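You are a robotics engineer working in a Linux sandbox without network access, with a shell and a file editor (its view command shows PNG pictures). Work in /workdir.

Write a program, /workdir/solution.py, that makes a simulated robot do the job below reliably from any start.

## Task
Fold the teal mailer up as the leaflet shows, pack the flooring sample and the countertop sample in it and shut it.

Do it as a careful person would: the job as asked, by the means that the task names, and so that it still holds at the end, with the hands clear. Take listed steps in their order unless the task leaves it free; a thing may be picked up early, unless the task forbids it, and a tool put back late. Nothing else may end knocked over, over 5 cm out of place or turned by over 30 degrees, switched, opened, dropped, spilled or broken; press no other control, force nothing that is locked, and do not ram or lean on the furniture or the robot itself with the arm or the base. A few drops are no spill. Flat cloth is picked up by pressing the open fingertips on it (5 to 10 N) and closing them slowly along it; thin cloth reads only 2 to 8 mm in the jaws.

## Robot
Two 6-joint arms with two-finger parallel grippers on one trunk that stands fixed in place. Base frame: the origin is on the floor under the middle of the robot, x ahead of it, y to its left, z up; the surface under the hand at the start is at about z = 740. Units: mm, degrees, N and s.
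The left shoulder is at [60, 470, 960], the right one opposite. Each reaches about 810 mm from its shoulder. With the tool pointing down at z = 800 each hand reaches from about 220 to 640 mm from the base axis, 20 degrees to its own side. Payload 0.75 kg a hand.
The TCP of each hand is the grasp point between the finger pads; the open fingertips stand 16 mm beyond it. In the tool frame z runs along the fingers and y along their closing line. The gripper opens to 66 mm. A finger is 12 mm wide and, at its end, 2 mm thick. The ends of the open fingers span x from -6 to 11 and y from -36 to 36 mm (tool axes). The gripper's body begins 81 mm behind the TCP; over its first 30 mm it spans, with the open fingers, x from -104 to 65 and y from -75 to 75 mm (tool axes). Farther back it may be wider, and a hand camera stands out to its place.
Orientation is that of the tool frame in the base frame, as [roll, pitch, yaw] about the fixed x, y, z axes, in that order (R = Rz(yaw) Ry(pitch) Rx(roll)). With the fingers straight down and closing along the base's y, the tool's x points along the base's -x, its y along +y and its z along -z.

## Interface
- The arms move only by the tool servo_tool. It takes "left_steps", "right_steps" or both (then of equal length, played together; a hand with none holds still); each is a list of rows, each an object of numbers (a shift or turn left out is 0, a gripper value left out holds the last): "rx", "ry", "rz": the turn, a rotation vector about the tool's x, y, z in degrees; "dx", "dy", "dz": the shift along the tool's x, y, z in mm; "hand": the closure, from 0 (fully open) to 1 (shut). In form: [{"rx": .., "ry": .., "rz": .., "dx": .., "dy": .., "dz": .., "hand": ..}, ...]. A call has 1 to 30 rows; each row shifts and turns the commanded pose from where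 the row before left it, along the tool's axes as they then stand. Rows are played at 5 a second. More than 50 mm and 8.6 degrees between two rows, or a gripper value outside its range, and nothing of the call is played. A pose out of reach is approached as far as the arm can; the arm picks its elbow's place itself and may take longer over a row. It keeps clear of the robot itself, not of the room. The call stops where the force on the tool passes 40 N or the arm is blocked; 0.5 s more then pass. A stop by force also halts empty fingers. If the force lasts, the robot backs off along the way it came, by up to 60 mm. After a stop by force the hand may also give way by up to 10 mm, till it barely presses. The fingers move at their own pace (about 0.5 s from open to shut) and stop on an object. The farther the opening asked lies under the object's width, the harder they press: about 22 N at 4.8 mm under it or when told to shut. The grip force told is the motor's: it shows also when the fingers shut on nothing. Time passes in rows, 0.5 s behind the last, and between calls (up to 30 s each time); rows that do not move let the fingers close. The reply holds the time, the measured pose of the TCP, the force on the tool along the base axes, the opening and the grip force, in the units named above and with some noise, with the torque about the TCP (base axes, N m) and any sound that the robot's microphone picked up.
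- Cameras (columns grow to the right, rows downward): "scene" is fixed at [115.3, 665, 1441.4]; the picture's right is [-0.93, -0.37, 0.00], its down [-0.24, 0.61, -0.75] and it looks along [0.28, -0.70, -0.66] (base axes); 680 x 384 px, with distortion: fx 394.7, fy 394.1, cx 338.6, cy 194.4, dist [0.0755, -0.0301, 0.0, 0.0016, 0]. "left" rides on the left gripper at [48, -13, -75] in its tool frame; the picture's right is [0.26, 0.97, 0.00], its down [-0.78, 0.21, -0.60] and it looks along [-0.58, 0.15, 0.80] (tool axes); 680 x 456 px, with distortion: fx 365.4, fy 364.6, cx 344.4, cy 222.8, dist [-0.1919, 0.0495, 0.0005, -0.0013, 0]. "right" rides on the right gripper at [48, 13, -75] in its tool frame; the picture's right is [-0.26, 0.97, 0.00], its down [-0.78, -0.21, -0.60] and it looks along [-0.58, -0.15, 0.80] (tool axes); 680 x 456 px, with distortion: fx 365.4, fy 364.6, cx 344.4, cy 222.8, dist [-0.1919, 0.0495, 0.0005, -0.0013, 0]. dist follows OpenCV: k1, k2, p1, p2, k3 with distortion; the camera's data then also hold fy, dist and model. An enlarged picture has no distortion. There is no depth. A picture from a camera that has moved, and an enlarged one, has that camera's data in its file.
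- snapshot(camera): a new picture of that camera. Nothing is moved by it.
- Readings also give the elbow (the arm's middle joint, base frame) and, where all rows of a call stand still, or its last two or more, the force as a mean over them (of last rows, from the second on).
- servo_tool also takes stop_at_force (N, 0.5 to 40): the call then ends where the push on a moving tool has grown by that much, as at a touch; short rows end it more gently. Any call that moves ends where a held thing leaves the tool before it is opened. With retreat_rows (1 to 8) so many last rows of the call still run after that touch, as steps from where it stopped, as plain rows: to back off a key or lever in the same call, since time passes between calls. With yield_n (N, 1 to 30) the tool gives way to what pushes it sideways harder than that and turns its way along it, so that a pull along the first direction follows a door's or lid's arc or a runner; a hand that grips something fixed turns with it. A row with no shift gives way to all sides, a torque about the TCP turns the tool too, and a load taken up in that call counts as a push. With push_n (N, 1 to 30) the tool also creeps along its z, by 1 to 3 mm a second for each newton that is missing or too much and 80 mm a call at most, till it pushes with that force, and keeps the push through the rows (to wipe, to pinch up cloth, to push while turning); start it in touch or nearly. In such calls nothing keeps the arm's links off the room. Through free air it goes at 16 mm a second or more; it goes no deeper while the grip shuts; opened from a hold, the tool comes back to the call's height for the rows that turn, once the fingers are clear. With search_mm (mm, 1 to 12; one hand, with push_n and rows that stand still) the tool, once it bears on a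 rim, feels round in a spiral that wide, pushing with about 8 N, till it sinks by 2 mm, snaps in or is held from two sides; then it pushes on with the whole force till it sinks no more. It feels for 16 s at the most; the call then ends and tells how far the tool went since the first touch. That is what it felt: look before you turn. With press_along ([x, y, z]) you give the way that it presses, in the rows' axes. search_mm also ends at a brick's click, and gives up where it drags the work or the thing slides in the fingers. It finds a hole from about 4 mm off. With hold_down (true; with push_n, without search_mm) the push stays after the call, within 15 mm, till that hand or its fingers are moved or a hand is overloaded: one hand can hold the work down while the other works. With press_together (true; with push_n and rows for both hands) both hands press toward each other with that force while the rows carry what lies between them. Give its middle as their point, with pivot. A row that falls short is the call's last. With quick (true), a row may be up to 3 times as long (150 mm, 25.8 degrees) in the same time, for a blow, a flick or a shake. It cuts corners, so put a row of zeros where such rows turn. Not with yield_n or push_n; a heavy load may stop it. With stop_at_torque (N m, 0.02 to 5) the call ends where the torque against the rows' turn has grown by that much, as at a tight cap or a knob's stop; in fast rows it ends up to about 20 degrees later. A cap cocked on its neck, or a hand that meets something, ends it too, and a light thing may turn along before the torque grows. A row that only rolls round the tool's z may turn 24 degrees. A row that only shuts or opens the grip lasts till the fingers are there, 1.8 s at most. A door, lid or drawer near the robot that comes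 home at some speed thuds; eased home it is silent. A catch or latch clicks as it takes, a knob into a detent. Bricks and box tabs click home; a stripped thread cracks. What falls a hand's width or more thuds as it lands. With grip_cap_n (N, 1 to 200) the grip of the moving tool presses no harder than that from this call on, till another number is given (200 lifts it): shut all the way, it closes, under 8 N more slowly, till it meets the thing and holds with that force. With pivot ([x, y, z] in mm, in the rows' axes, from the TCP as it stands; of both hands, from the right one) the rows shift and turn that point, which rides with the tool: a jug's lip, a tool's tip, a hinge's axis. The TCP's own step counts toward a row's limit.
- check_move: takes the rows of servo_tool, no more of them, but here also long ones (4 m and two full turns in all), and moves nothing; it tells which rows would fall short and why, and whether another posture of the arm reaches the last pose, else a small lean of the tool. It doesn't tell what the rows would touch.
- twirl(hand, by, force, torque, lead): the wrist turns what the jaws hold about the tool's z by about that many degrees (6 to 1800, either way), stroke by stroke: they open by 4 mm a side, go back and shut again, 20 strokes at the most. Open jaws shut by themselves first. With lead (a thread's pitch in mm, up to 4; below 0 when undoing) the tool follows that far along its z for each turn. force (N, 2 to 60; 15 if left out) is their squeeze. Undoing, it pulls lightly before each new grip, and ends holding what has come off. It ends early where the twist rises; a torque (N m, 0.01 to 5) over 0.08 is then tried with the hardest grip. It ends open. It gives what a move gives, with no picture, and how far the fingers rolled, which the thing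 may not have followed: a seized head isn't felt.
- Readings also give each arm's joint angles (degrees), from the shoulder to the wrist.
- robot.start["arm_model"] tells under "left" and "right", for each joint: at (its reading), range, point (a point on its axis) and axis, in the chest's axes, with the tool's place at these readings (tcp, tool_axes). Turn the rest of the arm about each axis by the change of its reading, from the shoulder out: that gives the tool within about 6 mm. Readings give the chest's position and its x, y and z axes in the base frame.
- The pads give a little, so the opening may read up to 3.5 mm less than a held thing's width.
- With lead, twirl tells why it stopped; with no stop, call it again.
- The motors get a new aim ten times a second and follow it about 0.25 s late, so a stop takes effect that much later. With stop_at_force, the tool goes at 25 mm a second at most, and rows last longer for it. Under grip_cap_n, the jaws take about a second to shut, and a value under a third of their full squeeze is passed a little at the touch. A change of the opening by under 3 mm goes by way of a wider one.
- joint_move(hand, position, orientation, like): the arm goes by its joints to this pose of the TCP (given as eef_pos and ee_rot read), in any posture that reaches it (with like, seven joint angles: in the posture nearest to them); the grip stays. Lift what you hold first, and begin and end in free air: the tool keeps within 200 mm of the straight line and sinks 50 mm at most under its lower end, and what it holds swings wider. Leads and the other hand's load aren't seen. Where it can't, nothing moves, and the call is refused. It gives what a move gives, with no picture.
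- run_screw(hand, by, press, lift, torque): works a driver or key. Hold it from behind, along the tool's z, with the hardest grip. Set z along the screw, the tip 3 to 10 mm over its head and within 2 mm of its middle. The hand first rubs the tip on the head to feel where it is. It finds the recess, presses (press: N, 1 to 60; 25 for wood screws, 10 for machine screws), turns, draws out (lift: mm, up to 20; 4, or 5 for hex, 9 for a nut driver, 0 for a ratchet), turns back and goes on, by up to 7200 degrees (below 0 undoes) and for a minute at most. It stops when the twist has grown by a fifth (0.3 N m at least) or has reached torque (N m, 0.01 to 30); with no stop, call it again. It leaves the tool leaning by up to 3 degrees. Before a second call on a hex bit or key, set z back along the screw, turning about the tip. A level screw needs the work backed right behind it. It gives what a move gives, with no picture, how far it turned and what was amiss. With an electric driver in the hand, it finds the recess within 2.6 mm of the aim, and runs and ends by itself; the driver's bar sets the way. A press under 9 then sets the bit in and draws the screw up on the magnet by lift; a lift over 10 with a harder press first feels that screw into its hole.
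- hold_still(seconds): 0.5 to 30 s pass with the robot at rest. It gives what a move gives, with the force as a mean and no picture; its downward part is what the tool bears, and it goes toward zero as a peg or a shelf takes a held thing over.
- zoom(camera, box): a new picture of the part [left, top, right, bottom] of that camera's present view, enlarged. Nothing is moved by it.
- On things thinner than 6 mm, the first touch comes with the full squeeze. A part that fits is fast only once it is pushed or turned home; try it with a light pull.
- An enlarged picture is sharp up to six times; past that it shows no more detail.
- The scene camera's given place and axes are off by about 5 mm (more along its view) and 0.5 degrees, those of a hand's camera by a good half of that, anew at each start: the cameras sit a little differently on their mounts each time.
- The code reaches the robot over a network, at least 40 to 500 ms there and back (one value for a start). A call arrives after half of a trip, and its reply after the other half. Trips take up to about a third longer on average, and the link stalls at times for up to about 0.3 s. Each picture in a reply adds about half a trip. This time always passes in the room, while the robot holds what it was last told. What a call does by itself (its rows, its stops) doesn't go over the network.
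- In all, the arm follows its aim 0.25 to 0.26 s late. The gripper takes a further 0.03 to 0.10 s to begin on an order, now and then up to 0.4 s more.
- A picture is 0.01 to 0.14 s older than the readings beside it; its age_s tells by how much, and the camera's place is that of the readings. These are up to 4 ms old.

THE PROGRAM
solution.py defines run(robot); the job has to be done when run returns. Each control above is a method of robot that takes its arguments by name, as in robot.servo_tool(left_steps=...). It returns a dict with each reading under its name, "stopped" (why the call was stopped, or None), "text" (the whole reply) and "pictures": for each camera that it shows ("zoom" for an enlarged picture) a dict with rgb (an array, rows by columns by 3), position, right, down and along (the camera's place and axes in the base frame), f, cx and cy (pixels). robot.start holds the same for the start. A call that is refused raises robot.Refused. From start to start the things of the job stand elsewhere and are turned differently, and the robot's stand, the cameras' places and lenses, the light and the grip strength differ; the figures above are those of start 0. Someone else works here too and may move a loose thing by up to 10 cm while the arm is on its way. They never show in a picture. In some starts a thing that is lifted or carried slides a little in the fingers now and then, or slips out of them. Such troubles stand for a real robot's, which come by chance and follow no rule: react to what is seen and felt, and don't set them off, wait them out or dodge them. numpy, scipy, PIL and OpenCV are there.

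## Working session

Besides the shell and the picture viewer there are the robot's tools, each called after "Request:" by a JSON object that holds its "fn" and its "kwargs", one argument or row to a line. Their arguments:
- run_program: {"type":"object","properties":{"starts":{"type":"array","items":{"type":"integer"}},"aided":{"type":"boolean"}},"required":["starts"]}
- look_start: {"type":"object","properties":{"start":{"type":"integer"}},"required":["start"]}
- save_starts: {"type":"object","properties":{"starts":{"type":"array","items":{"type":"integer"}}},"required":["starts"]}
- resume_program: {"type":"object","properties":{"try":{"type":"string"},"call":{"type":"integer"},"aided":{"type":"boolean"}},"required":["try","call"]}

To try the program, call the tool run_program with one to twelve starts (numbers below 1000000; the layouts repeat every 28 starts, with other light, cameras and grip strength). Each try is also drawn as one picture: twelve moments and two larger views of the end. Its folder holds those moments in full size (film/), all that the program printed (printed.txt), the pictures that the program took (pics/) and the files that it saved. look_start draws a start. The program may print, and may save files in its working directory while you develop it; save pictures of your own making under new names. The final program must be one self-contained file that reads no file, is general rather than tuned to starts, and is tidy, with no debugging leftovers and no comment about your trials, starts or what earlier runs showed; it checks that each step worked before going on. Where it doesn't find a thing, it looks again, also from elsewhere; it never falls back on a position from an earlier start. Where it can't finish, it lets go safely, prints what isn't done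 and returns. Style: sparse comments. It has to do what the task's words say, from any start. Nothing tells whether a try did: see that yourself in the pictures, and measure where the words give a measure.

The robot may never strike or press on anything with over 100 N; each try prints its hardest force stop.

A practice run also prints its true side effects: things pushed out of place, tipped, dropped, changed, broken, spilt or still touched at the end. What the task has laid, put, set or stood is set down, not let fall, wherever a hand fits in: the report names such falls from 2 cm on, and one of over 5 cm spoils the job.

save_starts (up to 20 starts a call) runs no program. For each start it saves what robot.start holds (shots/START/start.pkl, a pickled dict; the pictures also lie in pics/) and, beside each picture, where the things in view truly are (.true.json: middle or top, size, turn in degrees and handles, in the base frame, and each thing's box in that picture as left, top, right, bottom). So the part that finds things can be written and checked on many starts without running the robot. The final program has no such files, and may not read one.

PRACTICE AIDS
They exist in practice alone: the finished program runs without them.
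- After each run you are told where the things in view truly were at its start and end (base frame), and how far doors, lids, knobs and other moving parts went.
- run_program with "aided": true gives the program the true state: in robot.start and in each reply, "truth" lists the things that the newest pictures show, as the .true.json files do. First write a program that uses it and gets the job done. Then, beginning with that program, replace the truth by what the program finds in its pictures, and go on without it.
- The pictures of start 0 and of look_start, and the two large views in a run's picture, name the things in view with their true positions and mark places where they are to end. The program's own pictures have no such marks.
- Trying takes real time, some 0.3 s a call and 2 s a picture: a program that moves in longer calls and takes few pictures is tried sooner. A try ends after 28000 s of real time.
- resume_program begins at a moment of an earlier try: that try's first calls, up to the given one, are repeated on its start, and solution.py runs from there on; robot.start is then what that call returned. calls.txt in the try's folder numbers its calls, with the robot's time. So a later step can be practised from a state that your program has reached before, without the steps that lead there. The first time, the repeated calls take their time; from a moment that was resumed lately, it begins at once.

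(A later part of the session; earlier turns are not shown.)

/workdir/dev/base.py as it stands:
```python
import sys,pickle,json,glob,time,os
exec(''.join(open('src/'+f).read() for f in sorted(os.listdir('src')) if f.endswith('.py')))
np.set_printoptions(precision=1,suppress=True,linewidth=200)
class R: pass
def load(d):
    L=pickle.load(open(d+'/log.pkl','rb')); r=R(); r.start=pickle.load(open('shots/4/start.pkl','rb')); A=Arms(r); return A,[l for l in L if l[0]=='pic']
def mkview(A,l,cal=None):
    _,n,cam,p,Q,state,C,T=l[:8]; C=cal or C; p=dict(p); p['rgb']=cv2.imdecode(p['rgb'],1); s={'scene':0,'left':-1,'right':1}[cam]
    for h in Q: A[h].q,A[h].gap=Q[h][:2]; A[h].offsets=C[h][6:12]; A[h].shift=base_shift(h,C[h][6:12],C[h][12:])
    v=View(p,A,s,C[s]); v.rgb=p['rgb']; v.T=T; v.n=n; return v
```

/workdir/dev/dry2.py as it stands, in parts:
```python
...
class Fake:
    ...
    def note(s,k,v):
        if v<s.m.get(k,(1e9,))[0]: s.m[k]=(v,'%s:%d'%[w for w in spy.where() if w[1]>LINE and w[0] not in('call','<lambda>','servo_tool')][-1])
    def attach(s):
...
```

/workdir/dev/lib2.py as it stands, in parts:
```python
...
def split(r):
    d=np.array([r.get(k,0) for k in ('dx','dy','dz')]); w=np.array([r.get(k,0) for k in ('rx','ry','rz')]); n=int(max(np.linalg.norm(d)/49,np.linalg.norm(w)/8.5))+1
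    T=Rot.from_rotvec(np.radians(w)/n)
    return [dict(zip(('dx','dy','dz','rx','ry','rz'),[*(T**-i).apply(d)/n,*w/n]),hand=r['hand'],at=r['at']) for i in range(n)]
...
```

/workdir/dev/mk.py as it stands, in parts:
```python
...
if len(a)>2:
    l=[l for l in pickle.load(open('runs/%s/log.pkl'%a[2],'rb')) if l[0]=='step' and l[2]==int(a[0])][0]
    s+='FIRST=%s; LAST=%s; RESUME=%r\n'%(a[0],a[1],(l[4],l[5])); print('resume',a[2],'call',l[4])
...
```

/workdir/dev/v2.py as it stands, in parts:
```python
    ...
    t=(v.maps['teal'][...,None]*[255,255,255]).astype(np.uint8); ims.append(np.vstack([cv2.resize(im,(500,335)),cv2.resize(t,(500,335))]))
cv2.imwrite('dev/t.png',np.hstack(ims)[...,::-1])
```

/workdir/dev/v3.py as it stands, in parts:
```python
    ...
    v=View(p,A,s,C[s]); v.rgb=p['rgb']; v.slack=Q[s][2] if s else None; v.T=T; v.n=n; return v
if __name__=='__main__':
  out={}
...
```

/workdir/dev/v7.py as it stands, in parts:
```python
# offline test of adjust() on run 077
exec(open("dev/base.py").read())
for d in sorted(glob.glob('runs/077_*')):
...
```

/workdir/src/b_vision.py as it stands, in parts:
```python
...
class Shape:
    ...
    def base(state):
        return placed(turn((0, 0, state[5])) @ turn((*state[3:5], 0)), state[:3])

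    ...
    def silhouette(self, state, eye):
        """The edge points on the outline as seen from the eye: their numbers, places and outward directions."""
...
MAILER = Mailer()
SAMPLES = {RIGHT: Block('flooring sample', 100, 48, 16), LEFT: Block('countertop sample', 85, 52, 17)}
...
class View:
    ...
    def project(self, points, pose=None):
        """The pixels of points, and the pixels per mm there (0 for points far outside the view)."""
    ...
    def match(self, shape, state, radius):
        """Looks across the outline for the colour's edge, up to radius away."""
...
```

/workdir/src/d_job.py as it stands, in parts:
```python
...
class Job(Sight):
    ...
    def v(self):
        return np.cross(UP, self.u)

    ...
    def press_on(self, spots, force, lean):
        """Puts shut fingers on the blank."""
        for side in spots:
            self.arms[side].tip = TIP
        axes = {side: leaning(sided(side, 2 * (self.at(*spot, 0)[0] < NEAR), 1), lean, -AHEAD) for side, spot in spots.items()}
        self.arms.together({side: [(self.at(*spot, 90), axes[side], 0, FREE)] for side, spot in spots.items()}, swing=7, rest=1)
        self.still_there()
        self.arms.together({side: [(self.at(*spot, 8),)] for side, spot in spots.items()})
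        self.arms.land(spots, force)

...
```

Request:
{"fn": "run_program", "kwargs": {
  "starts": [4,17,22,25,10],
  "aided": true
}}

```text
start 4: the program ran to its end; ended at 1090 s after 479 calls; force stops 5, the hardest at 40 N; side effects: mailer left back ear is still touched; picture: runs/078_start4/film.png
truly, at the start (base frame, mm): teal mailer middle [339.0, 38.0, 741.0], turned -89.0 degrees; flooring sample middle [428.0, -337.0, 748.0], turned 99.0 degrees; teal mailer inside top [343.0, 38.0, 743.0], turned -89.0 degrees; countertop sample middle [332.0, 350.0, 748.0], turned 54.0 degrees; teal mailer left back ear middle [425.0, 155.0, 741.0], turned to 0.0 degrees (shut 90.0, open 0.0); teal mailer left wall top middle [337.0, 200.0, 741.0], turned to 0.0 degrees (shut 90.0, open 0.0); teal mailer left inner wall middle [336.0, 235.0, 741.0], turned to 0.0 degrees (shut 90.0, open 0.0); teal mailer left outer wall middle [337.0, 164.0, 741.0], turned to -0.0 degrees (shut 90.0, open 0.0); teal mailer left lid wing middle [514.0, 147.0, 741.0], turned to 0.0 degrees (shut 90.0, open 0.0); teal mailer right wall top middle [341.0, -124.0, 741.0], turned to 0.0 degrees (shut 90.0, open 0.0); teal mailer back wall middle [428.0, 40.0, 741.0], turned to -0.0 degrees (shut 90.0, open 0.0); teal mailer right outer wall middle [341.0, -88.0, 741.0], turned to -0.0 degrees (shut 90.0, open 0.0); teal mailer right inner wall middle [342.0, -159.0, 741.0], turned to 0.0 degrees (shut 90.0, open 0.0); teal mailer left front ear middle [250.0, 152.0, 741.0], turned to -0.0 degrees (shut 90.0, open 0.0); teal mailer lid middle [515.0, 41.0, 741.0], turned to -0.0 degrees (shut 90.0, open 0.0); teal mailer right front ear middle [253.0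, -78.0, 741.0], turned to -0.0 degrees (shut 90.0, open 0.0)
truly, at the end (base frame, mm): teal mailer middle [321.0, 42.0, 742.0], turned -71.0 degrees; flooring sample middle [428.0, -337.0, 748.0], turned 99.0 degrees; countertop sample middle [332.0, 350.0, 748.0], turned 54.0 degrees; teal mailer left back ear middle [323.0, 137.0, 774.0], turned to 91.4 degrees (shut 90.0, open 0.0); teal mailer left front ear middle [260.0, 111.0, 775.0], turned to 100.3 degrees (shut 90.0, open 0.0); teal mailer left outer wall middle [280.0, 161.0, 742.0], turned to 0.4 degrees (shut 90.0, open 0.0); teal mailer left lid wing middle [373.0, 171.0, 852.0], turned to 0.2 degrees (shut 90.0, open 0.0); teal mailer left wall top middle [269.0, 195.0, 742.0], turned to 0.2 degrees (shut 90.0, open 0.0); teal mailer back wall middle [376.0, 60.0, 774.0], turned to 87.2 degrees (shut 90.0, open 0.0); teal mailer left inner wall middle [258.0, 228.0, 748.0], turned to 10.7 degrees (shut 90.0, open 0.0); teal mailer front wall middle [264.0, 22.0, 773.0], turned to 83.4 degrees (shut 90.0, open 0.0); teal mailer lid middle [407.0, 71.0, 852.0], turned to -31.7 degrees (shut 90.0, open 0.0); teal mailer right front ear middle [314.0, -50.0, 775.0], turned to 100.8 degrees (shut 90.0, open 0.0); teal mailer tuck flap middle [452.0, 86.0, 920.0], turned to -1.2 degrees (shut 90.0, open 0.0); teal mailer right inner wall middle [356.0, -63.0, 806.0], turned to 53.6 degrees (shut 90.0, open 0.0); teal mailer right outer wall middle [358.0, -69.0, 764.0], turned to 42.4 degrees (shut 90.0, open 0.0)
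truly, parts that move: teal mailer left back ear turns from 90 (shut) to 0 (open) degrees: 0 at the start, 0 to 172 on the way, 91.4 at the end; teal mailer left wall top turns from 90 (shut) to 0 (open) degrees: 0 at the start, -0.3 to 3.5 on the way, 0.2 at the end; teal mailer left inner wall turns from 90 (shut) to 0 (open) degrees: 0 at the start, 0 to 30.3 on the way, 10.7 at the end; teal mailer left outer wall turns from 90 (shut) to 0 (open) degrees: -0 at the start, -0.2 to 0.8 on the way, 0.4 at the end; teal mailer left lid wing turns from 90 (shut) to 0 (open) degrees: 0 at the start, 0 to 0.3 on the way, 0.2 at the end; teal mailer right wall top turns from 90 (shut) to 0 (open) degrees: 0 at the start, -0.6 to 99 on the way, 58.9 at the end; teal mailer back wall turns from 90 (shut) to 0 (open) degrees: -0 at the start, -0.1 to 92.4 on the way, 87.2 at the end; teal mailer right outer wall turns from 90 (shut) to 0 (open) degrees: -0 at the start, -0.1 to 90.5 on the way, 42.4 at the end
FAILED right side wall could not lock the right side wall
real 1322 t 1088

start 17: the program ran to its end; ended at 1097 s after 496 calls; force stops 6, the hardest at 54 N; side effects: none; picture: runs/078_start17/film.png
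truly, at the start (base frame, mm): teal mailer middle [357.0, -156.0, 741.0], turned -59.0 degrees; flooring sample middle [280.0, -412.0, 748.0], turned 41.0 degrees; teal mailer inside top [360.0, -154.0, 743.0], turned -59.0 degrees; countertop sample middle [367.0, 248.0, 748.0], turned -45.0 degrees; teal mailer right front ear middle [341.0, -300.0, 741.0], turned to -0.0 degrees (shut 90.0, open 0.0); teal mailer right wall top middle [441.0, -295.0, 741.0], turned to 0.0 degrees (shut 90.0, open 0.0); teal mailer right outer wall middle [422.0, -264.0, 741.0], turned to -0.0 degrees (shut 90.0, open 0.0); teal mailer right inner wall middle [459.0, -325.0, 741.0], turned to 0.0 degrees (shut 90.0, open 0.0); teal mailer front wall middle [281.0, -202.0, 741.0], turned to 0.0 degrees (shut 90.0, open 0.0); teal mailer right back ear middle [491.0, -209.0, 741.0], turned to 0.0 degrees (shut 90.0, open 0.0); teal mailer left wall top middle [273.0, -18.0, 741.0], turned to 0.0 degrees (shut 90.0, open 0.0); teal mailer left inner wall middle [254.0, 12.0, 741.0], turned to 0.0 degrees (shut 90.0, open 0.0); teal mailer left outer wall middle [291.0, -49.0, 741.0], turned to -0.0 degrees (shut 90.0, open 0.0); teal mailer left back ear middle [372.0, -13.0, 741.0], turned to 0.0 degrees (shut 90.0, open 0.0); teal mailer back wall middle [433.0, -110.0, 741.0], turned to -0.0 degrees (shut 90.0, open 0.0); teal mailer left front ear middle [222.0, -104.0, 741.0], turned to -0.0 degrees (shut 90.0, open 0.0)
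truly, at the end (base frame, mm): teal mailer middle [326.0, 0.0, 742.0], turned -89.0 degrees; flooring sample middle [280.0, -412.0, 748.0], turned 41.0 degrees; teal mailer inside top [330.0, 0.0, 743.0], turned -89.0 degrees; countertop sample middle [366.0, 304.0, 748.0], turned -1.0 degrees; teal mailer right inner wall middle [330.0, -196.0, 748.0], turned to 11.6 degrees (shut 90.0, open 0.0); teal mailer left inner wall middle [322.0, 197.0, 741.0], turned to 0.2 degrees (shut 90.0, open 0.0); teal mailer left wall top middle [322.0, 162.0, 742.0], turned to -0.3 degrees (shut 90.0, open 0.0); teal mailer right wall top middle [329.0, -161.0, 742.0], turned to -0.4 degrees (shut 90.0, open 0.0); teal mailer left front ear middle [271.0, 114.0, 773.0], turned to 9.7 degrees (shut 90.0, open 0.0); model bed middle [260.0, 365.0, 753.0], turned -90.0 degrees; model steps middle [345.0, 385.0, 748.0], turned -90.0 degrees; teal mailer left outer wall middle [323.0, 126.0, 742.0], turned to 0.0 degrees (shut 90.0, open 0.0); teal mailer right outer wall middle [328.0, -126.0, 742.0], turned to 0.1 degrees (shut 90.0, open 0.0); teal mailer right front ear middle [295.0, -85.0, 773.0], turned to 100.9 degrees (shut 90.0, open 0.0); teal mailer left back ear middle [412.0, 87.0, 766.0], turned to 102.0 degrees (shut 90.0, open 0.0); teal mailer right back ear middle [415.0, -83.0, 766.0], turned to 101.8 degrees (shut 90.0, open 0.0)
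truly, parts that move: teal mailer right front ear turns from 90 (shut) to 0 (open) degrees: -0 at the start, -41.1 to 172 on the way, 100.9 at the end; teal mailer right wall top turns from 90 (shut) to 0 (open) degrees: 0 at the start, -0.4 to 1.1 on the way, -0.4 at the end; teal mailer right outer wall turns from 90 (shut) to 0 (open) degrees: -0 at the start, -0.1 to 0.8 on the way, 0.1 at the end; teal mailer right inner wall turns from 90 (shut) to 0 (open) degrees: 0 at the start, 0 to 31.4 on the way, 11.6 at the end; teal mailer front wall turns from 90 (shut) to 0 (open) degrees: 0 at the start, 0 to 150.2 on the way, 89.3 at the end; teal mailer right back ear turns from 90 (shut) to 0 (open) degrees: 0 at the start, 0 to 172 on the way, 101.8 at the end; teal mailer left wall top turns from 90 (shut) to 0 (open) degrees: 0 at the start, -0.3 to 1.2 on the way, -0.3 at the end; teal mailer left inner wall turns from 90 (shut) to 0 (open) degrees: 0 at the start, -0.2 to 0.4 on the way, 0.2 at the end
FAILED prying the left side flap could not lift the left side flap
real 1109 t 1095

start 22: the program ran to its end; ended at 1553 s after 675 calls; force stops 4, the hardest at 40 N; side effects: none; picture: runs/078_start22/film.png
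truly, at the start (base frame, mm): teal mailer middle [387.0, -100.0, 741.0], turned -127.0 degrees; flooring sample middle [377.0, -360.0, 748.0], turned -101.0 degrees; teal mailer inside top [390.0, -102.0, 743.0], turned -127.0 degrees; countertop sample middle [365.0, 251.0, 748.0], turned 93.0 degrees; teal mailer left front ear middle [386.0, 45.0, 741.0], turned to -0.0 degrees (shut 90.0, open 0.0); teal mailer front wall middle [316.0, -47.0, 741.0], turned to 0.0 degrees (shut 90.0, open 0.0); teal mailer left outer wall middle [463.0, 1.0, 741.0], turned to -0.0 degrees (shut 90.0, open 0.0); teal mailer right back ear middle [389.0, -244.0, 741.0], turned to 0.0 degrees (shut 90.0, open 0.0); teal mailer left wall top middle [484.0, 30.0, 741.0], turned to 0.0 degrees (shut 90.0, open 0.0); teal mailer left inner wall middle [505.0, 58.0, 741.0], turned to 0.0 degrees (shut 90.0, open 0.0); teal mailer right outer wall middle [312.0, -201.0, 741.0], turned to -0.0 degrees (shut 90.0, open 0.0); teal mailer right wall top middle [290.0, -229.0, 741.0], turned to 0.0 degrees (shut 90.0, open 0.0); teal mailer right lid wing middle [465.0, -291.0, 741.0], turned to 0.0 degrees (shut 90.0, open 0.0); teal mailer right inner wall middle [269.0, -258.0, 741.0], turned to 0.0 degrees (shut 90.0, open 0.0); teal mailer back wall middle [459.0, -153.0, 741.0], turned to -0.0 degrees (shut 90.0, open 0.0); teal mailer left back ear middle [526.0, -60.0, 741.0], turned to 0.0 degrees (shut 90.0, open 0.0)
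truly, at the end (base frame, mm): teal mailer middle [339.0, 2.0, 741.0], turned -90.0 degrees; flooring sample middle [377.0, -360.0, 748.0], turned -101.0 degrees; teal mailer inside top [343.0, 2.0, 743.0], turned -90.0 degrees; countertop sample middle [391.0, 302.0, 748.0], turned -180.0 degrees; teal mailer left lid wing middle [435.0, 108.0, 849.0], turned to 0.1 degrees (shut 90.0, open 0.0); teal mailer left wall top middle [338.0, 92.0, 806.0], turned to 92.2 degrees (shut 90.0, open 0.0); teal mailer right lid wing middle [436.0, -104.0, 849.0], turned to 0.3 degrees (shut 90.0, open 0.0); teal mailer right wall top middle [339.0, -88.0, 806.0], turned to 92.2 degrees (shut 90.0, open 0.0); teal mailer left outer wall middle [338.0, 95.0, 774.0], turned to 89.5 degrees (shut 90.0, open 0.0); teal mailer left front ear middle [304.0, 92.0, 775.0], turned to 89.5 degrees (shut 90.0, open 0.0); teal mailer left inner wall middle [338.0, 88.0, 774.0], turned to 87.2 degrees (shut 90.0, open 0.0); teal mailer left back ear middle [373.0, 92.0, 775.0], turned to 89.5 degrees (shut 90.0, open 0.0); teal mailer right outer wall middle [339.0, -92.0, 774.0], turned to 89.5 degrees (shut 90.0, open 0.0); teal mailer right front ear middle [305.0, -88.0, 775.0], turned to 89.5 degrees (shut 90.0, open 0.0); teal mailer right inner wall middle [339.0, -85.0, 774.0], turned to 87.1 degrees (shut 90.0, open 0.0); teal mailer right back ear middle [373.0, -88.0, 775.0], turned to 89.5 degrees (shut 90.0, open 0.0)
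truly, parts that move: teal mailer left front ear turns from 90 (shut) to 0 (open) degrees: -0 at the start, -17.1 to 172 on the way, 89.5 at the end; teal mailer front wall turns from 90 (shut) to 0 (open) degrees: 0 at the start, 0 to 142.7 on the way, 84.9 at the end; teal mailer left outer wall turns from 90 (shut) to 0 (open) degrees: -0 at the start, -0.2 to 92.7 on the way, 89.5 at the end; teal mailer right back ear turns from 90 (shut) to 0 (open) degrees: 0 at the start, 0 to 172 on the way, 89.5 at the end; teal mailer left wall top turns from 90 (shut) to 0 (open) degrees: 0 at the start, -0.4 to 92.9 on the way, 92.2 at the end; teal mailer left inner wall turns from 90 (shut) to 0 (open) degrees: 0 at the start, -0.1 to 109.1 on the way, 87.2 at the end; teal mailer right outer wall turns from 90 (shut) to 0 (open) degrees: -0 at the start, -0.2 to 90.4 on the way, 89.5 at the end; teal mailer right wall top turns from 90 (shut) to 0 (open) degrees: 0 at the start, -2 to 98.5 on the way, 92.2 at the end
FAILED packing the samples the flooring sample was not found
real 1878 t 1553

start 25: the program ran to its end; ended at 1022 s after 454 calls; force stops 6, the hardest at 40 N; side effects: mailer left back ear is still touched; picture: runs/078_start25/film.png
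truly, at the start (base frame, mm): teal mailer middle [277.0, 22.0, 741.0], turned -91.0 degrees; flooring sample middle [361.0, -307.0, 748.0], turned 111.0 degrees; teal mailer inside top [281.0, 22.0, 743.0], turned -91.0 degrees; countertop sample middle [229.0, 374.0, 748.0], turned 131.0 degrees; teal mailer left back ear middle [367.0, 136.0, 741.0], turned to 0.0 degrees (shut 90.0, open 0.0); teal mailer left wall top middle [280.0, 184.0, 741.0], turned to 0.0 degrees (shut 90.0, open 0.0); teal mailer left inner wall middle [281.0, 219.0, 741.0], turned to 0.0 degrees (shut 90.0, open 0.0); teal mailer left outer wall middle [279.0, 148.0, 741.0], turned to -0.0 degrees (shut 90.0, open 0.0); teal mailer left lid wing middle [456.0, 125.0, 741.0], turned to 0.0 degrees (shut 90.0, open 0.0); teal mailer right back ear middle [363.0, -94.0, 741.0], turned to 0.0 degrees (shut 90.0, open 0.0); teal mailer right wall top middle [274.0, -140.0, 741.0], turned to 0.0 degrees (shut 90.0, open 0.0); teal mailer right outer wall middle [275.0, -104.0, 741.0], turned to -0.0 degrees (shut 90.0, open 0.0); teal mailer right inner wall middle [274.0, -175.0, 741.0], turned to 0.0 degrees (shut 90.0, open 0.0); teal mailer right lid wing middle [452.0, -87.0, 741.0], turned to 0.0 degrees (shut 90.0, open 0.0); teal mailer back wall middle [366.0, 21.0, 741.0], turned to -0.0 degrees (shut 90.0, open 0.0); teal mailer left front ear middle [191.0, 139.0, 741.0], turned to -0.0 degrees (shut 90.0, open 0.0)
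truly, at the end (base frame, mm): teal mailer middle [311.0, 39.0, 742.0], turned -73.0 degrees; flooring sample middle [361.0, -307.0, 748.0], turned 111.0 degrees; countertop sample middle [229.0, 374.0, 748.0], turned 131.0 degrees; teal mailer left back ear middle [317.0, 133.0, 774.0], turned to 93.6 degrees (shut 90.0, open 0.0); teal mailer left front ear middle [254.0, 111.0, 774.0], turned to 100.4 degrees (shut 90.0, open 0.0); teal mailer left outer wall middle [274.0, 159.0, 742.0], turned to 0.1 degrees (shut 90.0, open 0.0); teal mailer left lid wing middle [368.0, 168.0, 851.0], turned to 0.1 degrees (shut 90.0, open 0.0); teal mailer left wall top middle [263.0, 194.0, 742.0], turned to 0.1 degrees (shut 90.0, open 0.0); teal mailer back wall middle [367.0, 56.0, 774.0], turned to 86.8 degrees (shut 90.0, open 0.0); teal mailer front wall middle [256.0, 22.0, 774.0], turned to 87.0 degrees (shut 90.0, open 0.0); teal mailer left inner wall middle [253.0, 227.0, 747.0], turned to 10.2 degrees (shut 90.0, open 0.0); teal mailer lid middle [400.0, 66.0, 851.0], turned to -33.1 degrees (shut 90.0, open 0.0); teal mailer right back ear middle [369.0, -34.0, 774.0], turned to 96.8 degrees (shut 90.0, open 0.0); teal mailer right front ear middle [305.0, -54.0, 774.0], turned to 96.0 degrees (shut 90.0, open 0.0); teal mailer tuck flap middle [448.0, 81.0, 918.0], turned to -1.2 degrees (shut 90.0, open 0.0); teal mailer right inner wall middle [345.0, -69.0, 826.0], turned to 14.0 degrees (shut 90.0, open 0.0)
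truly, parts that move: teal mailer left back ear turns from 90 (shut) to 0 (open) degrees: 0 at the start, 0 to 172 on the way, 93.6 at the end; teal mailer left wall top turns from 90 (shut) to 0 (open) degrees: 0 at the start, -0.2 to 3.8 on the way, 0.1 at the end; teal mailer left inner wall turns from 90 (shut) to 0 (open) degrees: 0 at the start, 0 to 29.1 on the way, 10.2 at the end; teal mailer left outer wall turns from 90 (shut) to 0 (open) degrees: -0 at the start, -0.1 to 0.5 on the way, 0.1 at the end; teal mailer left lid wing turns from 90 (shut) to 0 (open) degrees: 0 at the start, 0 to 0.2 on the way, 0.1 at the end; teal mailer right back ear turns from 90 (shut) to 0 (open) degrees: 0 at the start, 0 to 172 on the way, 96.8 at the end; teal mailer right wall top turns from 90 (shut) to 0 (open) degrees: 0 at the start, -0.2 to 98.5 on the way, 58.3 at the end; teal mailer right outer wall turns from 90 (shut) to 0 (open) degrees: -0 at the start, -0.2 to 91.1 on the way, 52 at the end
FAILED right side wall could not lock the right side wall
real 1253 t 1021

start 10: the program ran to its end; ended at 427 s after 133 calls; force stops 0; side effects: none; picture: runs/078_start10/film.png
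truly, at the start (base frame, mm): teal mailer middle [366.0, -87.0, 741.0], turned -110.0 degrees; flooring sample middle [309.0, -405.0, 748.0], turned 111.0 degrees; teal mailer inside top [370.0, -89.0, 743.0], turned -110.0 degrees; countertop sample middle [348.0, 295.0, 748.0], turned 149.0 degrees; teal mailer left front ear middle [322.0, 50.0, 741.0], turned to -0.0 degrees (shut 90.0, open 0.0); teal mailer left wall top middle [420.0, 65.0, 741.0], turned to 0.0 degrees (shut 90.0, open 0.0); teal mailer left outer wall middle [408.0, 31.0, 741.0], turned to -0.0 degrees (shut 90.0, open 0.0); teal mailer left inner wall middle [432.0, 98.0, 741.0], turned to 0.0 degrees (shut 90.0, open 0.0); teal mailer front wall middle [283.0, -58.0, 741.0], turned to 0.0 degrees (shut 90.0, open 0.0); teal mailer left back ear middle [487.0, -8.0, 741.0], turned to 0.0 degrees (shut 90.0, open 0.0); teal mailer back wall middle [450.0, -117.0, 741.0], turned to -0.0 degrees (shut 90.0, open 0.0); teal mailer right back ear middle [410.0, -225.0, 741.0], turned to 0.0 degrees (shut 90.0, open 0.0); teal mailer right inner wall middle [300.0, -273.0, 741.0], turned to 0.0 degrees (shut 90.0, open 0.0); teal mailer right wall top middle [312.0, -240.0, 741.0], turned to 0.0 degrees (shut 90.0, open 0.0); teal mailer left lid wing middle [568.0, -47.0, 741.0], turned to 0.0 degrees (shut 90.0, open 0.0); teal mailer right lid wing middle [497.0, -246.0, 741.0], turned to 0.0 degrees (shut 90.0, open 0.0)
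truly, at the end (base frame, mm): teal mailer middle [366.0, -87.0, 741.0], turned -110.0 degrees; flooring sample middle [309.0, -405.0, 748.0], turned 111.0 degrees; teal mailer inside top [370.0, -89.0, 743.0], turned -110.0 degrees; countertop sample middle [348.0, 295.0, 748.0], turned 149.0 degrees; teal mailer right wall top middle [312.0, -240.0, 741.0], turned to 0.0 degrees (shut 90.0, open 0.0); teal mailer right inner wall middle [300.0, -273.0, 741.0], turned to 0.0 degrees (shut 90.0, open 0.0); teal mailer right outer wall middle [324.0, -206.0, 741.0], turned to -0.0 degrees (shut 90.0, open 0.0); teal mailer right back ear middle [410.0, -225.0, 741.0], turned to 0.0 degrees (shut 90.0, open 0.0); teal mailer right front ear middle [245.0, -167.0, 741.0], turned to -0.0 degrees (shut 90.0, open 0.0); model bed middle [310.0, 415.0, 753.0], turned -90.0 degrees; model steps middle [395.0, 435.0, 748.0], turned -90.0 degrees; teal mailer right lid wing middle [497.0, -246.0, 741.0], turned to 0.0 degrees (shut 90.0, open 0.0); teal mailer left inner wall middle [432.0, 98.0, 741.0], turned to 0.0 degrees (shut 90.0, open 0.0); teal mailer back wall middle [450.0, -117.0, 741.0], turned to -0.0 degrees (shut 90.0, open 0.0); teal mailer left front ear middle [322.0, 50.0, 741.0], turned to -0.0 degrees (shut 90.0, open 0.0); teal mailer front wall middle [283.0, -58.0, 741.0], turned to 0.0 degrees (shut 90.0, open 0.0)
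truly, parts that move: teal mailer left front ear turns from 90 (shut) to 0 (open) degrees: -0 at the start, -0 to -0 on the way, -0 at the end; teal mailer left wall top turns from 90 (shut) to 0 (open) degrees: 0 at the start, 0 to 0 on the way, 0 at the end; teal mailer left outer wall turns from 90 (shut) to 0 (open) degrees: -0 at the start, -0 to -0 on the way, -0 at the end; teal mailer left inner wall turns from 90 (shut) to 0 (open) degrees: 0 at the start, 0 to 0 on the way, 0 at the end; teal mailer front wall turns from 90 (shut) to 0 (open) degrees: 0 at the start, 0 to 0 on the way, 0 at the end; teal mailer left back ear turns from 90 (shut) to 0 (open) degrees: 0 at the start, 0 to 0 on the way, 0 at the end; teal mailer back wall turns from 90 (shut) to 0 (open) degrees: -0 at the start, -0 to -0 on the way, -0 at the end; teal mailer right back ear turns from 90 (shut) to 0 (open) degrees: 0 at the start, 0 to 0 on the way, 0 at the end
FAILED making room could not move the flooring sample aside
real 497 t 427
```

```bash
cd /workdir && cat > dev/lg.py <<'E'
"""lg.py RUN [s] : steps+events | lg.py RUN m lo hi : moves | lg.py RUN f lo hi : fits"""
import sys,pickle,glob,numpy as np
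NAME={1:'right',-1:'left'}
SHORT={'front wall':'front','back wall':'back','lid':'lid','tuck flap':'tuck'}
for s_,w_ in NAME.items(): SHORT.update({w_+' front ear':('front ear',s_),w_+' back ear':('back ear',s_),w_+' outer wall':('outer',s_),w_+' wall top':('rim',s_),w_+' inner wall':('inner',s_),w_+' lid wing':('wing',s_)})
ORDER=['front','back','lid','tuck']+[(n,s) for s in (1,-1) for n in('front ear','back ear','outer','rim','inner','wing')]
def tag(k): return k[0] if isinstance(k,str) else 'LR'[k[1]>0]+''.join(w[0] for w in k[0].split())
def tang(T): return {SHORT[n[12:]]:t['now'] for n,t in T.items() if n[12:] in SHORT and 'now' in t}
def read(d):
    L=pickle.load(open('runs/%s/log.pkl'%d,'rb')); T={}; out=[]
    for l in L:
        if l[0] in('move','pic'): T={**T,**l[7]}
        out.append((l,T))
    return out
def pose(T):
    m=T.get('teal mailer'); return 'M%.0f,%.0f,%.0f/%.0f/%.0f'%(*m['centre'],m['yaw'],m['tilt']) if m else 'M?'
def local(T,p):
    m=T['teal mailer']; a=np.radians(m['yaw']); d=p-[*m['centre'][:2],740]; return np.array([d[0]*np.cos(a)+d[1]*np.sin(a),-d[0]*np.sin(a)+d[1]*np.cos(a),d[2]])
def elocal(st,p,rel=False):
    a=np.radians(st[5]); d=p-(0 if rel else np.r_[st[:2],740]); return np.array([d[0]*np.cos(a)+d[1]*np.sin(a),-d[0]*np.sin(a)+d[1]*np.cos(a),d[2]])
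def place(w): return '>'.join(n for n,_ in w if n not in('<lambda>','until','action','go','together','play','call','view','zoomed','<listcomp>'))[-42:]
f3=lambda v:'%.0f,%.0f,%.0f'%tuple(v)
def changed(T,last):
    A=tang(T); s=' '.join('%s=%.0f'%(tag(k),A[k]) for k in ORDER if k in A and abs(A[k]-last.get(k,0))>=1); last.update({k:v for k,v in A.items() if abs(v-last.get(k,0))>=1}); return s
if __name__=='__main__':
  for d in sorted(glob.glob('runs/'+sys.argv[1])):
    d=d[5:]; mode=(sys.argv[2:] or 's')[0]; lo,hi=map(int,(sys.argv[3:]+['0','9999'])[:2] if len(sys.argv)!=4 else (sys.argv[3],9999)); last={}; print('==',d); t=0; g=None; w=[]
    for l,T in read(d):
        if l[0]=='move': t=l[2]
        if l[0] in('move','pic'): w=l[8]
        if l[0]=='fit' and g is None and 'teal mailer' in T: m=T['teal mailer']; g=l[2][[0,1,5]]-[*m['centre'][:2],m['yaw']]
        if not lo<=l[1]<=hi: continue
        if l[0]=='step': print('%d t%.0f %s %s -> [%d %s]'%(l[1],t,pose(T),changed(T,last) if mode=='s' else '',l[2],l[3]))
        elif l[0] in('failed','refused'): print('  ',l[1],'!!',l[2][:90],place(w))
        elif l[0]=='move':
            if mode=='m':
                print(l[1],place(l[8])[-22:],*['%s(%s e%s F%s g%.1f)'%('LR'[h>0],f3(elocal(l[6],a[0])),f3(elocal(l[6],a[0]-a[1],1)),f3(elocal(l[6],a[4],1)),a[3]) for h,a in l[5].items() if h in l[4] or 'both' in sys.argv],pose(T),changed(T,last),l[9] or '',l[10] or '')
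            elif l[10] or l[9] and 'held' not in l[9]: print('  ',l[1],place(l[8]),l[10] or '',(l[9] or '')[:60])
        elif l[0]=='fit' and mode in 'fe':
            m=T.get('teal mailer'); A=tang(T); e=l[2][[0,1,5]]-[*m['centre'][:2],m['yaw']]-g; bad=['%s %.0f/%.0f'%(tag(k),l[2][6+i],A[k]) for i,k in enumerate(ORDER) if k in A and abs(l[2][6+i]-A[k])>(4 if mode=='f' else 10)]
            if mode=='f' or bad or np.abs(e).max()>3: print('  ',l[1],place(w)[-26:],'%.1f,%.1f,%.1f'%tuple(e),'hits %d %.2f'%l[4:6],*bad)
        elif l[0]=='sample' and mode in 'fes':
            s=T.get(l[2]); print('  ',l[1],l[2][:5],place(w)[-12:],f3(l[3][[0,1,5]]),'true',s and f3([*s['centre'][:2],s['yaw']]),l[4],'%.2f'%l[5])
E
python3 dev/lg.py '078_*'
```

```text
== 078_start10
1 t0 M?  -> [0 finding the mailer]
53 t80 M366,-87,741/-110/0  -> [1 making room]
   56 floor >find_sample 310,-405,111 true 309,-405,111 70 0.66
   58 floor >find_sample 311,-405,111 true 309,-405,111 148 0.69
   60 floor >find_sample 310,-405,112 true 309,-405,111 180 0.72
   64 floor >find_sample 350,290,150 true 309,-405,111 40 1.00
   66 floor e_room>grasp 354,286,149 true 309,-405,111 63 0.51
   66 !! the flooring sample was moved make_room>grasp
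   72 floor >find_sample 310,-405,111 true 309,-405,111 72 0.68
   74 floor >find_sample 311,-405,111 true 309,-405,111 152 0.71
   76 floor >find_sample 311,-405,112 true 309,-405,111 182 0.73
   80 floor >find_sample 351,290,150 true 309,-405,111 40 1.00
   82 floor e_room>grasp 354,286,149 true 309,-405,111 69 0.56
   82 !! the flooring sample was moved make_room>grasp
   88 floor >find_sample 311,-406,111 true 309,-405,111 76 0.72
   90 floor >find_sample 311,-405,111 true 309,-405,111 150 0.71
   92 floor >find_sample 311,-405,112 true 309,-405,111 180 0.72
   96 floor >find_sample 350,289,149 true 309,-405,111 40 1.00
   98 floor e_room>grasp 354,286,149 true 309,-405,111 63 0.51
   98 !! the flooring sample was moved make_room>grasp
   104 floor >find_sample 310,-405,111 true 309,-405,111 75 0.71
   106 floor >find_sample 311,-405,111 true 309,-405,111 148 0.71
   108 floor >find_sample 310,-405,112 true 309,-405,111 177 0.73
   112 floor >find_sample 351,289,150 true 309,-405,111 40 1.00
   114 floor e_room>grasp 354,286,149 true 309,-405,111 65 0.53
   114 !! the flooring sample was moved make_room>grasp
   120 floor >find_sample 310,-405,111 true 309,-405,111 74 0.70
   122 floor >find_sample 311,-405,111 true 309,-405,111 146 0.70
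   124 floor >find_sample 311,-405,112 true 309,-405,111 177 0.72
   128 floor >find_sample 350,289,150 true 309,-405,111 40 1.00
   130 floor e_room>grasp 354,287,149 true 309,-405,111 63 0.51
   130 !! the flooring sample was moved make_room>grasp
   133 !! could not move the flooring sample aside make_room>withdraw>rest
== 078_start17
1 t0 M?  -> [0 finding the mailer]
53 t103 M357,-156,741/-59/0  -> [1 making room]
   56 floor >find_sample 280,-409,41 true 280,-412,41 76 0.92
   60 count >find_sample 299,480,1 true 367,248,-45 44 0.46
   62 count >find_sample 356,480,-1 true 367,248,-45 69 0.43
   64 count >find_sample 361,249,135 true 367,248,-45 135 0.99
   66 count e_room>grasp 364,247,135 true 367,248,-45 113 1.00
85 t213 M357,-156,741/-59/0  -> [2 right back ear]
149 t344 M312,-4,742/-88/0 Rbe=102 -> [3 left back ear]
184 t425 M314,-6,742/-89/0 Lbe=102 -> [4 front wall]
300 t695 M344,35,741/-52/0 f=89 Rfe=-19 Lfe=-19 -> [5 right front ear]
   339 fold_front_ear>sweep_front_ear  stopped in row 29 (right hand): the force on the tool passed
   341 !! an arm was stopped: stopped in row 29 (right hand): the force on the tool passed its limit fold_front_ear>sweep_front_ear>halt>sync
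382 t872 M326,2,742/-89/0 Rfe=101 Rw=1 -> [6 left front ear]
   392 fold_front_ear>sweep_front_ear  stopped in row 30 (left hand): the force on the tool passed 
   394 !! an arm was stopped: stopped in row 30 (left hand): the force on the tool passed its limit  fold_front_ear>sweep_front_ear>halt>sync
402 t921 M327,0,742/-89/0 Lfe=10 -> [7 prying the right side flap]
422 t965 M327,1,742/-89/0 Ri=12 -> [8 prying the left side flap]
   432 pry_side>pry  stopped in row 6 (left hand): the force on the tool passed i
   434 !! an arm was stopped: stopped in row 6 (left hand): the force on the tool passed its limit a pry_side>pry>halt>sync
   450 pry_side>pry  stopped in row 6 (left hand): the force on the tool passed i
   452 !! an arm was stopped: stopped in row 6 (left hand): the force on the tool passed its limit a pry_side>pry>halt>sync
   469 pry_side>pry  stopped in row 6 (left hand): the force on the tool passed i
   471 !! an arm was stopped: stopped in row 6 (left hand): the force on the tool passed its limit a pry_side>pry>halt>sync
   488 pry_side>pry  stopped in row 6 (left hand): the force on the tool passed i
   490 !! an arm was stopped: stopped in row 6 (left hand): the force on the tool passed its limit a pry_side>pry>halt>sync
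   496 !! could not lift the left side flap pry_side>stands>look
== 078_start22
1 t0 M?  -> [0 finding the mailer]
53 t94 M387,-100,741/-127/0  -> [1 making room]
   56 floor >find_sample 373,-357,79 true 377,-360,-101 53 0.55
   58 floor >find_sample 374,-356,79 true 377,-360,-101 128 0.58
   60 floor >find_sample 374,-356,79 true 377,-360,-101 146 0.59
   64 floor >find_sample 366,242,90 true 377,-360,-101 0 0.00
   66 floor >find_sample 364,246,92 true 377,-360,-101 45 0.96
   68 floor e_room>grasp 363,245,92 true 377,-360,-101 65 0.53
   68 !! the flooring sample was moved make_room>grasp
   74 floor >find_sample 373,-357,79 true 377,-360,-101 45 0.47
   76 floor >find_sample 374,-355,79 true 377,-360,-101 115 0.53
   78 floor >find_sample 374,-355,79 true 377,-360,-101 139 0.56
   82 floor >find_sample 217,494,4 true 377,-360,-101 32 0.89
   86 count >find_sample 366,248,90 true 365,251,93 0 0.00
   88 count >find_sample 365,254,92 true 365,251,93 47 1.00
   90 count e_room>grasp 364,253,92 true 365,251,93 113 1.00
   95 !! the countertop sample is not in the fingers make_room>grasp>grip
   101 count >find_sample 390,307,91 true 390,303,91 64 1.00
   103 count e_room>grasp 390,306,91 true 390,303,91 113 1.00
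122 t335 M387,-100,741/-127/0  -> [2 right back ear]
   131 fold_back_ear>drag>slide  stopped in row 7 (right hand): the force on the tool passed 
   133 !! an arm was stopped: stopped in row 7 (right hand): the force on the tool passed its limit  fold_back_ear>drag>slide>halt>sync
233 t534 M317,5,742/-92/0 Rbe=102 -> [3 left back ear]
267 t605 M321,-7,742/-94/0 Lbe=102 -> [4 front wall]
331 t741 M349,35,741/-51/0 f=85 Rfe=-4 Lfe=-4 -> [5 right front ear]
   340 fold_front_ear>drag>slide  stopped in row 5 (left hand): the force on the tool passed i
   342 !! an arm was stopped: stopped in row 5 (left hand): the force on the tool passed its limit a fold_front_ear>drag>slide>halt>sync
   359 fold_front_ear>drag>slide  stopped in row 9 (left hand): the force on the tool passed i
   361 !! an arm was stopped: stopped in row 9 (left hand): the force on the tool passed its limit a fold_front_ear>drag>slide>halt>sync
430 t919 M324,-1,742/-86/0 Rfe=101 Lr=1 -> [6 left front ear]
448 t968 M324,-3,742/-87/0 Lfe=101 -> [7 prying the right side flap]
504 t1070 M320,10,742/-90/0 Ri=16 -> [8 prying the left side flap]
524 t1111 M321,-3,742/-89/0 Lr=-0 Li=10 -> [9 back wall]
554 t1170 M311,20,741/-75/0 b=92 Lbe=91 -> [10 leaning the lid back]
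562 t1195 M311,19,741/-75/0 l=-34 t=-2 -> [11 right side wall]
   580 fold_right_side>fold_side>roll_side click, click 
589 t1288 M308,19,741/-76/0 b=88 Rfe=90 Rbe=90 Ro=90 Rr=94 Ri=86 Lbe=93 -> [12 left side wall]
   617 fold_left_side>fold_side>roll_side  stopped in row 19 (left hand): the force on the tool passed 
   619 !! an arm was stopped: stopped in row 19 (left hand): the force on the tool passed its limit  ld_left_side>fold_side>roll_side>halt>sync
   634 fold_left_side>fold_side>roll_side click, click 
654 t1458 M339,2,741/-90/0 b=85 Rr=92 Ri=87 Lfe=90 Lbe=90 Lo=90 Lr=92 Li=87 -> [13 packing the samples]
   656 floor pack>grasp 218,496,-0 true 377,-360,-101 36 0.31
   656 !! the flooring sample was moved pack>grasp
   662 floor >find_sample 373,-357,78 true 377,-360,-101 43 0.45
   664 floor >find_sample 374,-355,78 true 377,-360,-101 140 0.64
   666 floor >find_sample 373,-355,78 true 377,-360,-101 164 0.66
   670 floor >find_sample 384,308,-0 true 377,-360,-101 34 0.65
   672 floor >find_sample 384,308,-0 true 377,-360,-101 92 0.60
   674 floor >find_sample 399,308,0 true 377,-360,-101 142 0.69
   675 !! the flooring sample was not found pack>locate>find_sample>rest
== 078_start25
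1 t0 M?  -> [0 finding the mailer]
53 t84 M277,22,741/-91/0  -> [1 making room]
   56 floor >find_sample 400,-478,0 true 361,-307,111 31 0.46
   58 floor >find_sample 360,-301,112 true 361,-307,111 61 0.37
   60 floor >find_sample 360,-300,112 true 361,-307,111 85 0.37
   64 floor >find_sample 221,388,133 true 361,-307,111 65 0.89
   68 count >find_sample 227,382,130 true 229,374,131 73 1.00
72 t177 M277,22,741/-91/0  -> [2 right back ear]
120 t261 M301,1,741/-90/0 Rbe=102 -> [3 left back ear]
154 t330 M303,0,742/-92/0 Lbe=102 -> [4 front wall]
   163 fold_front>drag>slide  stopped in row 12 (right hand): the force on the tool passed
   165 !! an arm was stopped: stopped in row 12 (right hand): the force on the tool passed its limit fold_front>drag>slide>halt>sync
224 t472 M337,27,742/-52/0 f=87 Rfe=-11 Lfe=-11 -> [5 right front ear]
272 t559 M319,-5,742/-86/0 Rfe=101 Lr=1 -> [6 left front ear]
290 t604 M320,-6,742/-87/0 Lfe=101 -> [7 prying the right side flap]
310 t640 M318,-1,742/-87/0 Ri=11 -> [8 prying the left side flap]
331 t678 M318,-8,742/-86/0 Li=10 -> [9 back wall]
363 t735 M303,19,742/-73/0 b=92 Lbe=90 -> [10 leaning the lid back]
371 t759 M305,19,742/-72/0 l=-34 t=-2 Lbe=88 -> [11 right side wall]
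   389 fold_right_side>fold_side>roll_side  stopped in row 3 (right hand): the force on the tool passed 
   391 !! an arm was stopped: stopped in row 3 (right hand): the force on the tool passed its limit  d_right_side>fold_side>roll_side>halt>sync
   403 fold_right_side>fold_side>roll_side  stopped in row 5 (right hand): the force on the tool passed 
   405 !! an arm was stopped: stopped in row 5 (right hand): the force on the tool passed its limit  d_right_side>fold_side>roll_side>halt>sync
   417 fold_right_side>fold_side>roll_side  stopped in row 6 (right hand): the force on the tool passed 
   419 !! an arm was stopped: stopped in row 6 (right hand): the force on the tool passed its limit  d_right_side>fold_side>roll_side>halt>sync
   431 fold_right_side>fold_side>roll_side  stopped in row 6 (right hand): the force on the tool passed 
   433 !! an arm was stopped: stopped in row 6 (right hand): the force on the tool passed its limit  d_right_side>fold_side>roll_side>halt>sync
   445 fold_right_side>fold_side>roll_side  stopped in row 6 (right hand): the force on the tool passed 
   447 !! an arm was stopped: stopped in row 6 (right hand): the force on the tool passed its limit  d_right_side>fold_side>roll_side>halt>sync
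   454 !! could not lock the right side wall old_right_side>fold_side>look_at_side>look
== 078_start4
1 t0 M?  -> [0 finding the mailer]
53 t89 M339,38,741/-89/0  -> [1 making room]
   56 floor >find_sample 427,-335,99 true 428,-337,99 17 0.24
   58 floor >find_sample 427,-333,99 true 428,-337,99 85 0.44
   60 floor >find_sample 427,-333,99 true 428,-337,99 104 0.48
   64 floor >find_sample 324,344,55 true 428,-337,99 95 0.83
   68 count >find_sample 328,351,55 true 332,350,54 116 1.00
72 t187 M339,38,741/-89/0  -> [2 right back ear]
134 t297 M311,4,742/-90/0 Rbe=102 -> [3 left back ear]
   144 fold_back_ear>pry  stopped in row 6 (left hand): the force on the tool passed i
   146 !! an arm was stopped: stopped in row 6 (left hand): the force on the tool passed its limit a fold_back_ear>pry>halt>sync
186 t396 M313,-1,742/-91/0 Lbe=102 -> [4 front wall]
251 t528 M341,35,742/-53/0 f=86 Rfe=-10 Lfe=-10 -> [5 right front ear]
299 t617 M323,-1,742/-87/0 Rfe=101 Lr=1 -> [6 left front ear]
317 t663 M322,-3,742/-88/0 Lfe=101 -> [7 prying the right side flap]
338 t703 M322,-2,742/-88/0 Ri=12 -> [8 prying the left side flap]
358 t742 M322,-5,742/-88/0 Li=11 -> [9 back wall]
390 t804 M307,23,742/-74/0 b=92 Lbe=89 -> [10 leaning the lid back]
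398 t827 M309,23,742/-74/0 l=-33 t=-2 Lbe=88 -> [11 right side wall]
   428 fold_right_side>fold_side>roll_side  stopped in row 19 (right hand): the force on the tool passed
   430 !! an arm was stopped: stopped in row 19 (right hand): the force on the tool passed its limit d_right_side>fold_side>roll_side>halt>sync
   442 fold_right_side>fold_side>roll_side  stopped in row 6 (right hand): the force on the tool passed 
   444 !! an arm was stopped: stopped in row 6 (right hand): the force on the tool passed its limit  d_right_side>fold_side>roll_side>halt>sync
   456 fold_right_side>fold_side>roll_side  stopped in row 6 (right hand): the force on the tool passed 
   458 !! an arm was stopped: stopped in row 6 (right hand): the force on the tool passed its limit  d_right_side>fold_side>roll_side>halt>sync
   470 fold_right_side>fold_side>roll_side  stopped in row 6 (right hand): the force on the tool passed 
   472 !! an arm was stopped: stopped in row 6 (right hand): the force on the tool passed its limit  d_right_side>fold_side>roll_side>halt>sync
   479 !! could not lock the right side wall old_right_side>fold_side>look_at_side>look
```

```bash
cd /workdir && python3 dev/lg.py 078_start17 e 85 430 | grep -v "!!\|stopped" | cut -c1-130 | head -50;  python3 dev/lg.py 078_start22 e 430 660 | grep -v "!!\|stopped" | cut -c1-130 | head -40
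```

```text
== 078_start17
85 t213 M357,-156,741/-59/0  -> [2 right back ear]
149 t344 M312,-4,742/-88/0  -> [3 left back ear]
184 t425 M314,-6,742/-89/0  -> [4 front wall]
   300 fold_front>stands>look -1.3,-0.6,-0.4 hits 445 0.95 Rfe 2/-19 Lfe 1/-19
300 t695 M344,35,741/-52/0  -> [5 right front ear]
   304 >press_on>still_there>look -1.1,-0.5,-0.4 hits 222 0.95 Rfe 2/-19 Lfe 1/-19
   315 ront_ear>drag>arrived>look -9.0,-0.5,-2.8 hits 249 0.48 Rfe 0/-19 Lfe 1/-19
   315 ront_ear>drag>arrived>look -0.4,-0.8,0.0 hits 487 0.88 Rfe -4/-19 Lfe 1/-19
   319 >press_on>still_there>look -0.8,-0.5,0.1 hits 305 0.98 Rfe -3/-19 Lfe 1/-19
   329 ront_ear>drag>arrived>look -1.0,-0.4,-0.8 hits 493 0.90 Rfe -2/-19 Lfe 1/-19
   333 old_front>still_there>look -1.1,-0.9,-0.7 hits 354 0.91 Rfe -1/-19 Lfe 1/-19
   349 fold_front_ear>stands>look -1.0,-0.0,-0.4 hits 581 0.96 Lfe -0/-19
   353 >press_on>still_there>look -1.6,0.3,-0.3 hits 326 0.98 Lfe -0/-19
   364 ront_ear>drag>arrived>look -1.3,-0.8,-0.3 hits 529 0.92 Lfe -0/-19
   368 old_front>still_there>look -1.7,-0.9,-0.2 hits 353 0.89 Lfe -0/-19
   382 fold_front_ear>stands>look -1.1,-0.4,-0.4 hits 502 0.95 Lfe -0/-19
382 t872 M326,2,742/-89/0  -> [6 left front ear]
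   386 old_front>still_there>look -1.2,-0.3,-0.5 hits 414 0.94 Lfe -0/-19
   402 fold_front_ear>stands>look -1.0,-1.3,-0.5 hits 516 0.95 Lfe 100/10
402 t921 M327,0,742/-89/0  -> [7 prying the right side flap]
   406 _side>pry>still_there>look -0.5,-0.9,-0.7 hits 348 0.99 Lfe 100/10
   422 pry_side>stands>look -1.4,-0.8,-0.7 hits 530 0.93 Lfe 100/10
422 t965 M327,1,742/-89/0  -> [8 prying the left side flap]
   426 _side>pry>still_there>look -1.4,-0.3,-0.7 hits 399 0.92 Lfe 100/10
== 078_start22
430 t919 M324,-1,742/-86/0  -> [6 left front ear]
448 t968 M324,-3,742/-87/0  -> [7 prying the right side flap]
504 t1070 M320,10,742/-90/0  -> [8 prying the left side flap]
524 t1111 M321,-3,742/-89/0  -> [9 back wall]
554 t1170 M311,20,741/-75/0  -> [10 leaning the lid back]
562 t1195 M311,19,741/-75/0  -> [11 right side wall]
   572 old_side>look_at_side>look 0.2,-0.8,0.4 hits 289 0.97 Ro 44/80
   580 fold_right_side>fold_side>roll_side click, click 
   589 old_side>look_at_side>look 0.4,0.8,-0.3 hits 283 0.99 Rfe 103/90 Rbe 100/90
589 t1288 M308,19,741/-76/0  -> [12 left side wall]
   614 old_side>look_at_side>look 0.7,-10.6,-0.5 hits 173 0.98
   626 old_side>look_at_side>look 1.5,-8.4,-0.5 hits 143 0.95 Lo 49/60 Li 26/13
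   634 fold_left_side>fold_side>roll_side click, click 
   643 old_side>look_at_side>look 0.5,-3.8,-0.7 hits 128 0.99
654 t1458 M339,2,741/-90/0  -> [13 packing the samples]
   656 floor pack>grasp 218,496,-0 true 377,-360,-101 36 0.31
```

```bash
cd /workdir && cat > dev/pv.py <<'E'
"""pv.py RUN n1,n2,.. [map] [width]: pictures with the outline of the next fit"""
exec(open('dev/base.py').read())
from PIL import Image
def pics(spec,mode='',W=660,cols=3):
    out=[]
    for run,ns in spec:
        A,P=load('runs/'+run); L=pickle.load(open('runs/%s/log.pkl'%run,'rb'))
        for n in ns:
            l=[p for p in P if p[1]>=n][0]; v=mkview(A,l); F=[f for f in L if f[0] in('fit','sample') and f[1]>=l[1]]; F=[f for f in F if f[1]==F[0][1]]; f=max(F,key=lambda f:f[4])
            shape,st=(MAILER,f[2]) if f[0]=='fit' else ([s for s in SAMPLES.values() if s.name==f[2]][0],f[3])
            im=v.rgb.copy() if mode in('','raw') else np.repeat(np.clip(v.maps[mode]*255,0,255).astype(np.uint8)[...,None],3,2)
            if mode!='raw':
                im[v.clear<.5]//=2; i,p,o=shape.silhouette(st,v.eye); m=v.match(shape,st,4)
                for k,q in zip(i,v.project(p)[0]): cv2.circle(im,tuple(np.round(q).astype(int)),1,(255,255,0) if k in m.index else (255,0,0),-1)
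            im=cv2.resize(im,(W,int(im.shape[0]*W/im.shape[1])),interpolation=cv2.INTER_AREA)[:int(W*.68)]; im=np.pad(im,((0,int(W*.68)-len(im)),(0,0),(0,0))); cv2.putText(im,'%s %d'%(run[4:],l[1]),(4,16),0,.55,(255,0,0),2); out.append(im)
    out+=[out[0]*0]*(-len(out)%cols); Image.fromarray(np.vstack([np.hstack(out[i:i+cols]) for i in range(0,len(out),cols)])).save('dev/t.png')
if __name__=='__main__':
    a=[x for x in sys.argv[1:] if x not in('raw','teal','warm')]; pics([(r,list(map(int,n.split(',')))) for r,n in zip(a[::2],a[1::2])],([x for x in sys.argv if x in('raw','teal','warm')]+[''])[0])
E
python3 dev/pv.py 078_start4 56,58 078_start25 58 078_start22 58,662 078_start10 58 raw
```

```text
(no output)
```

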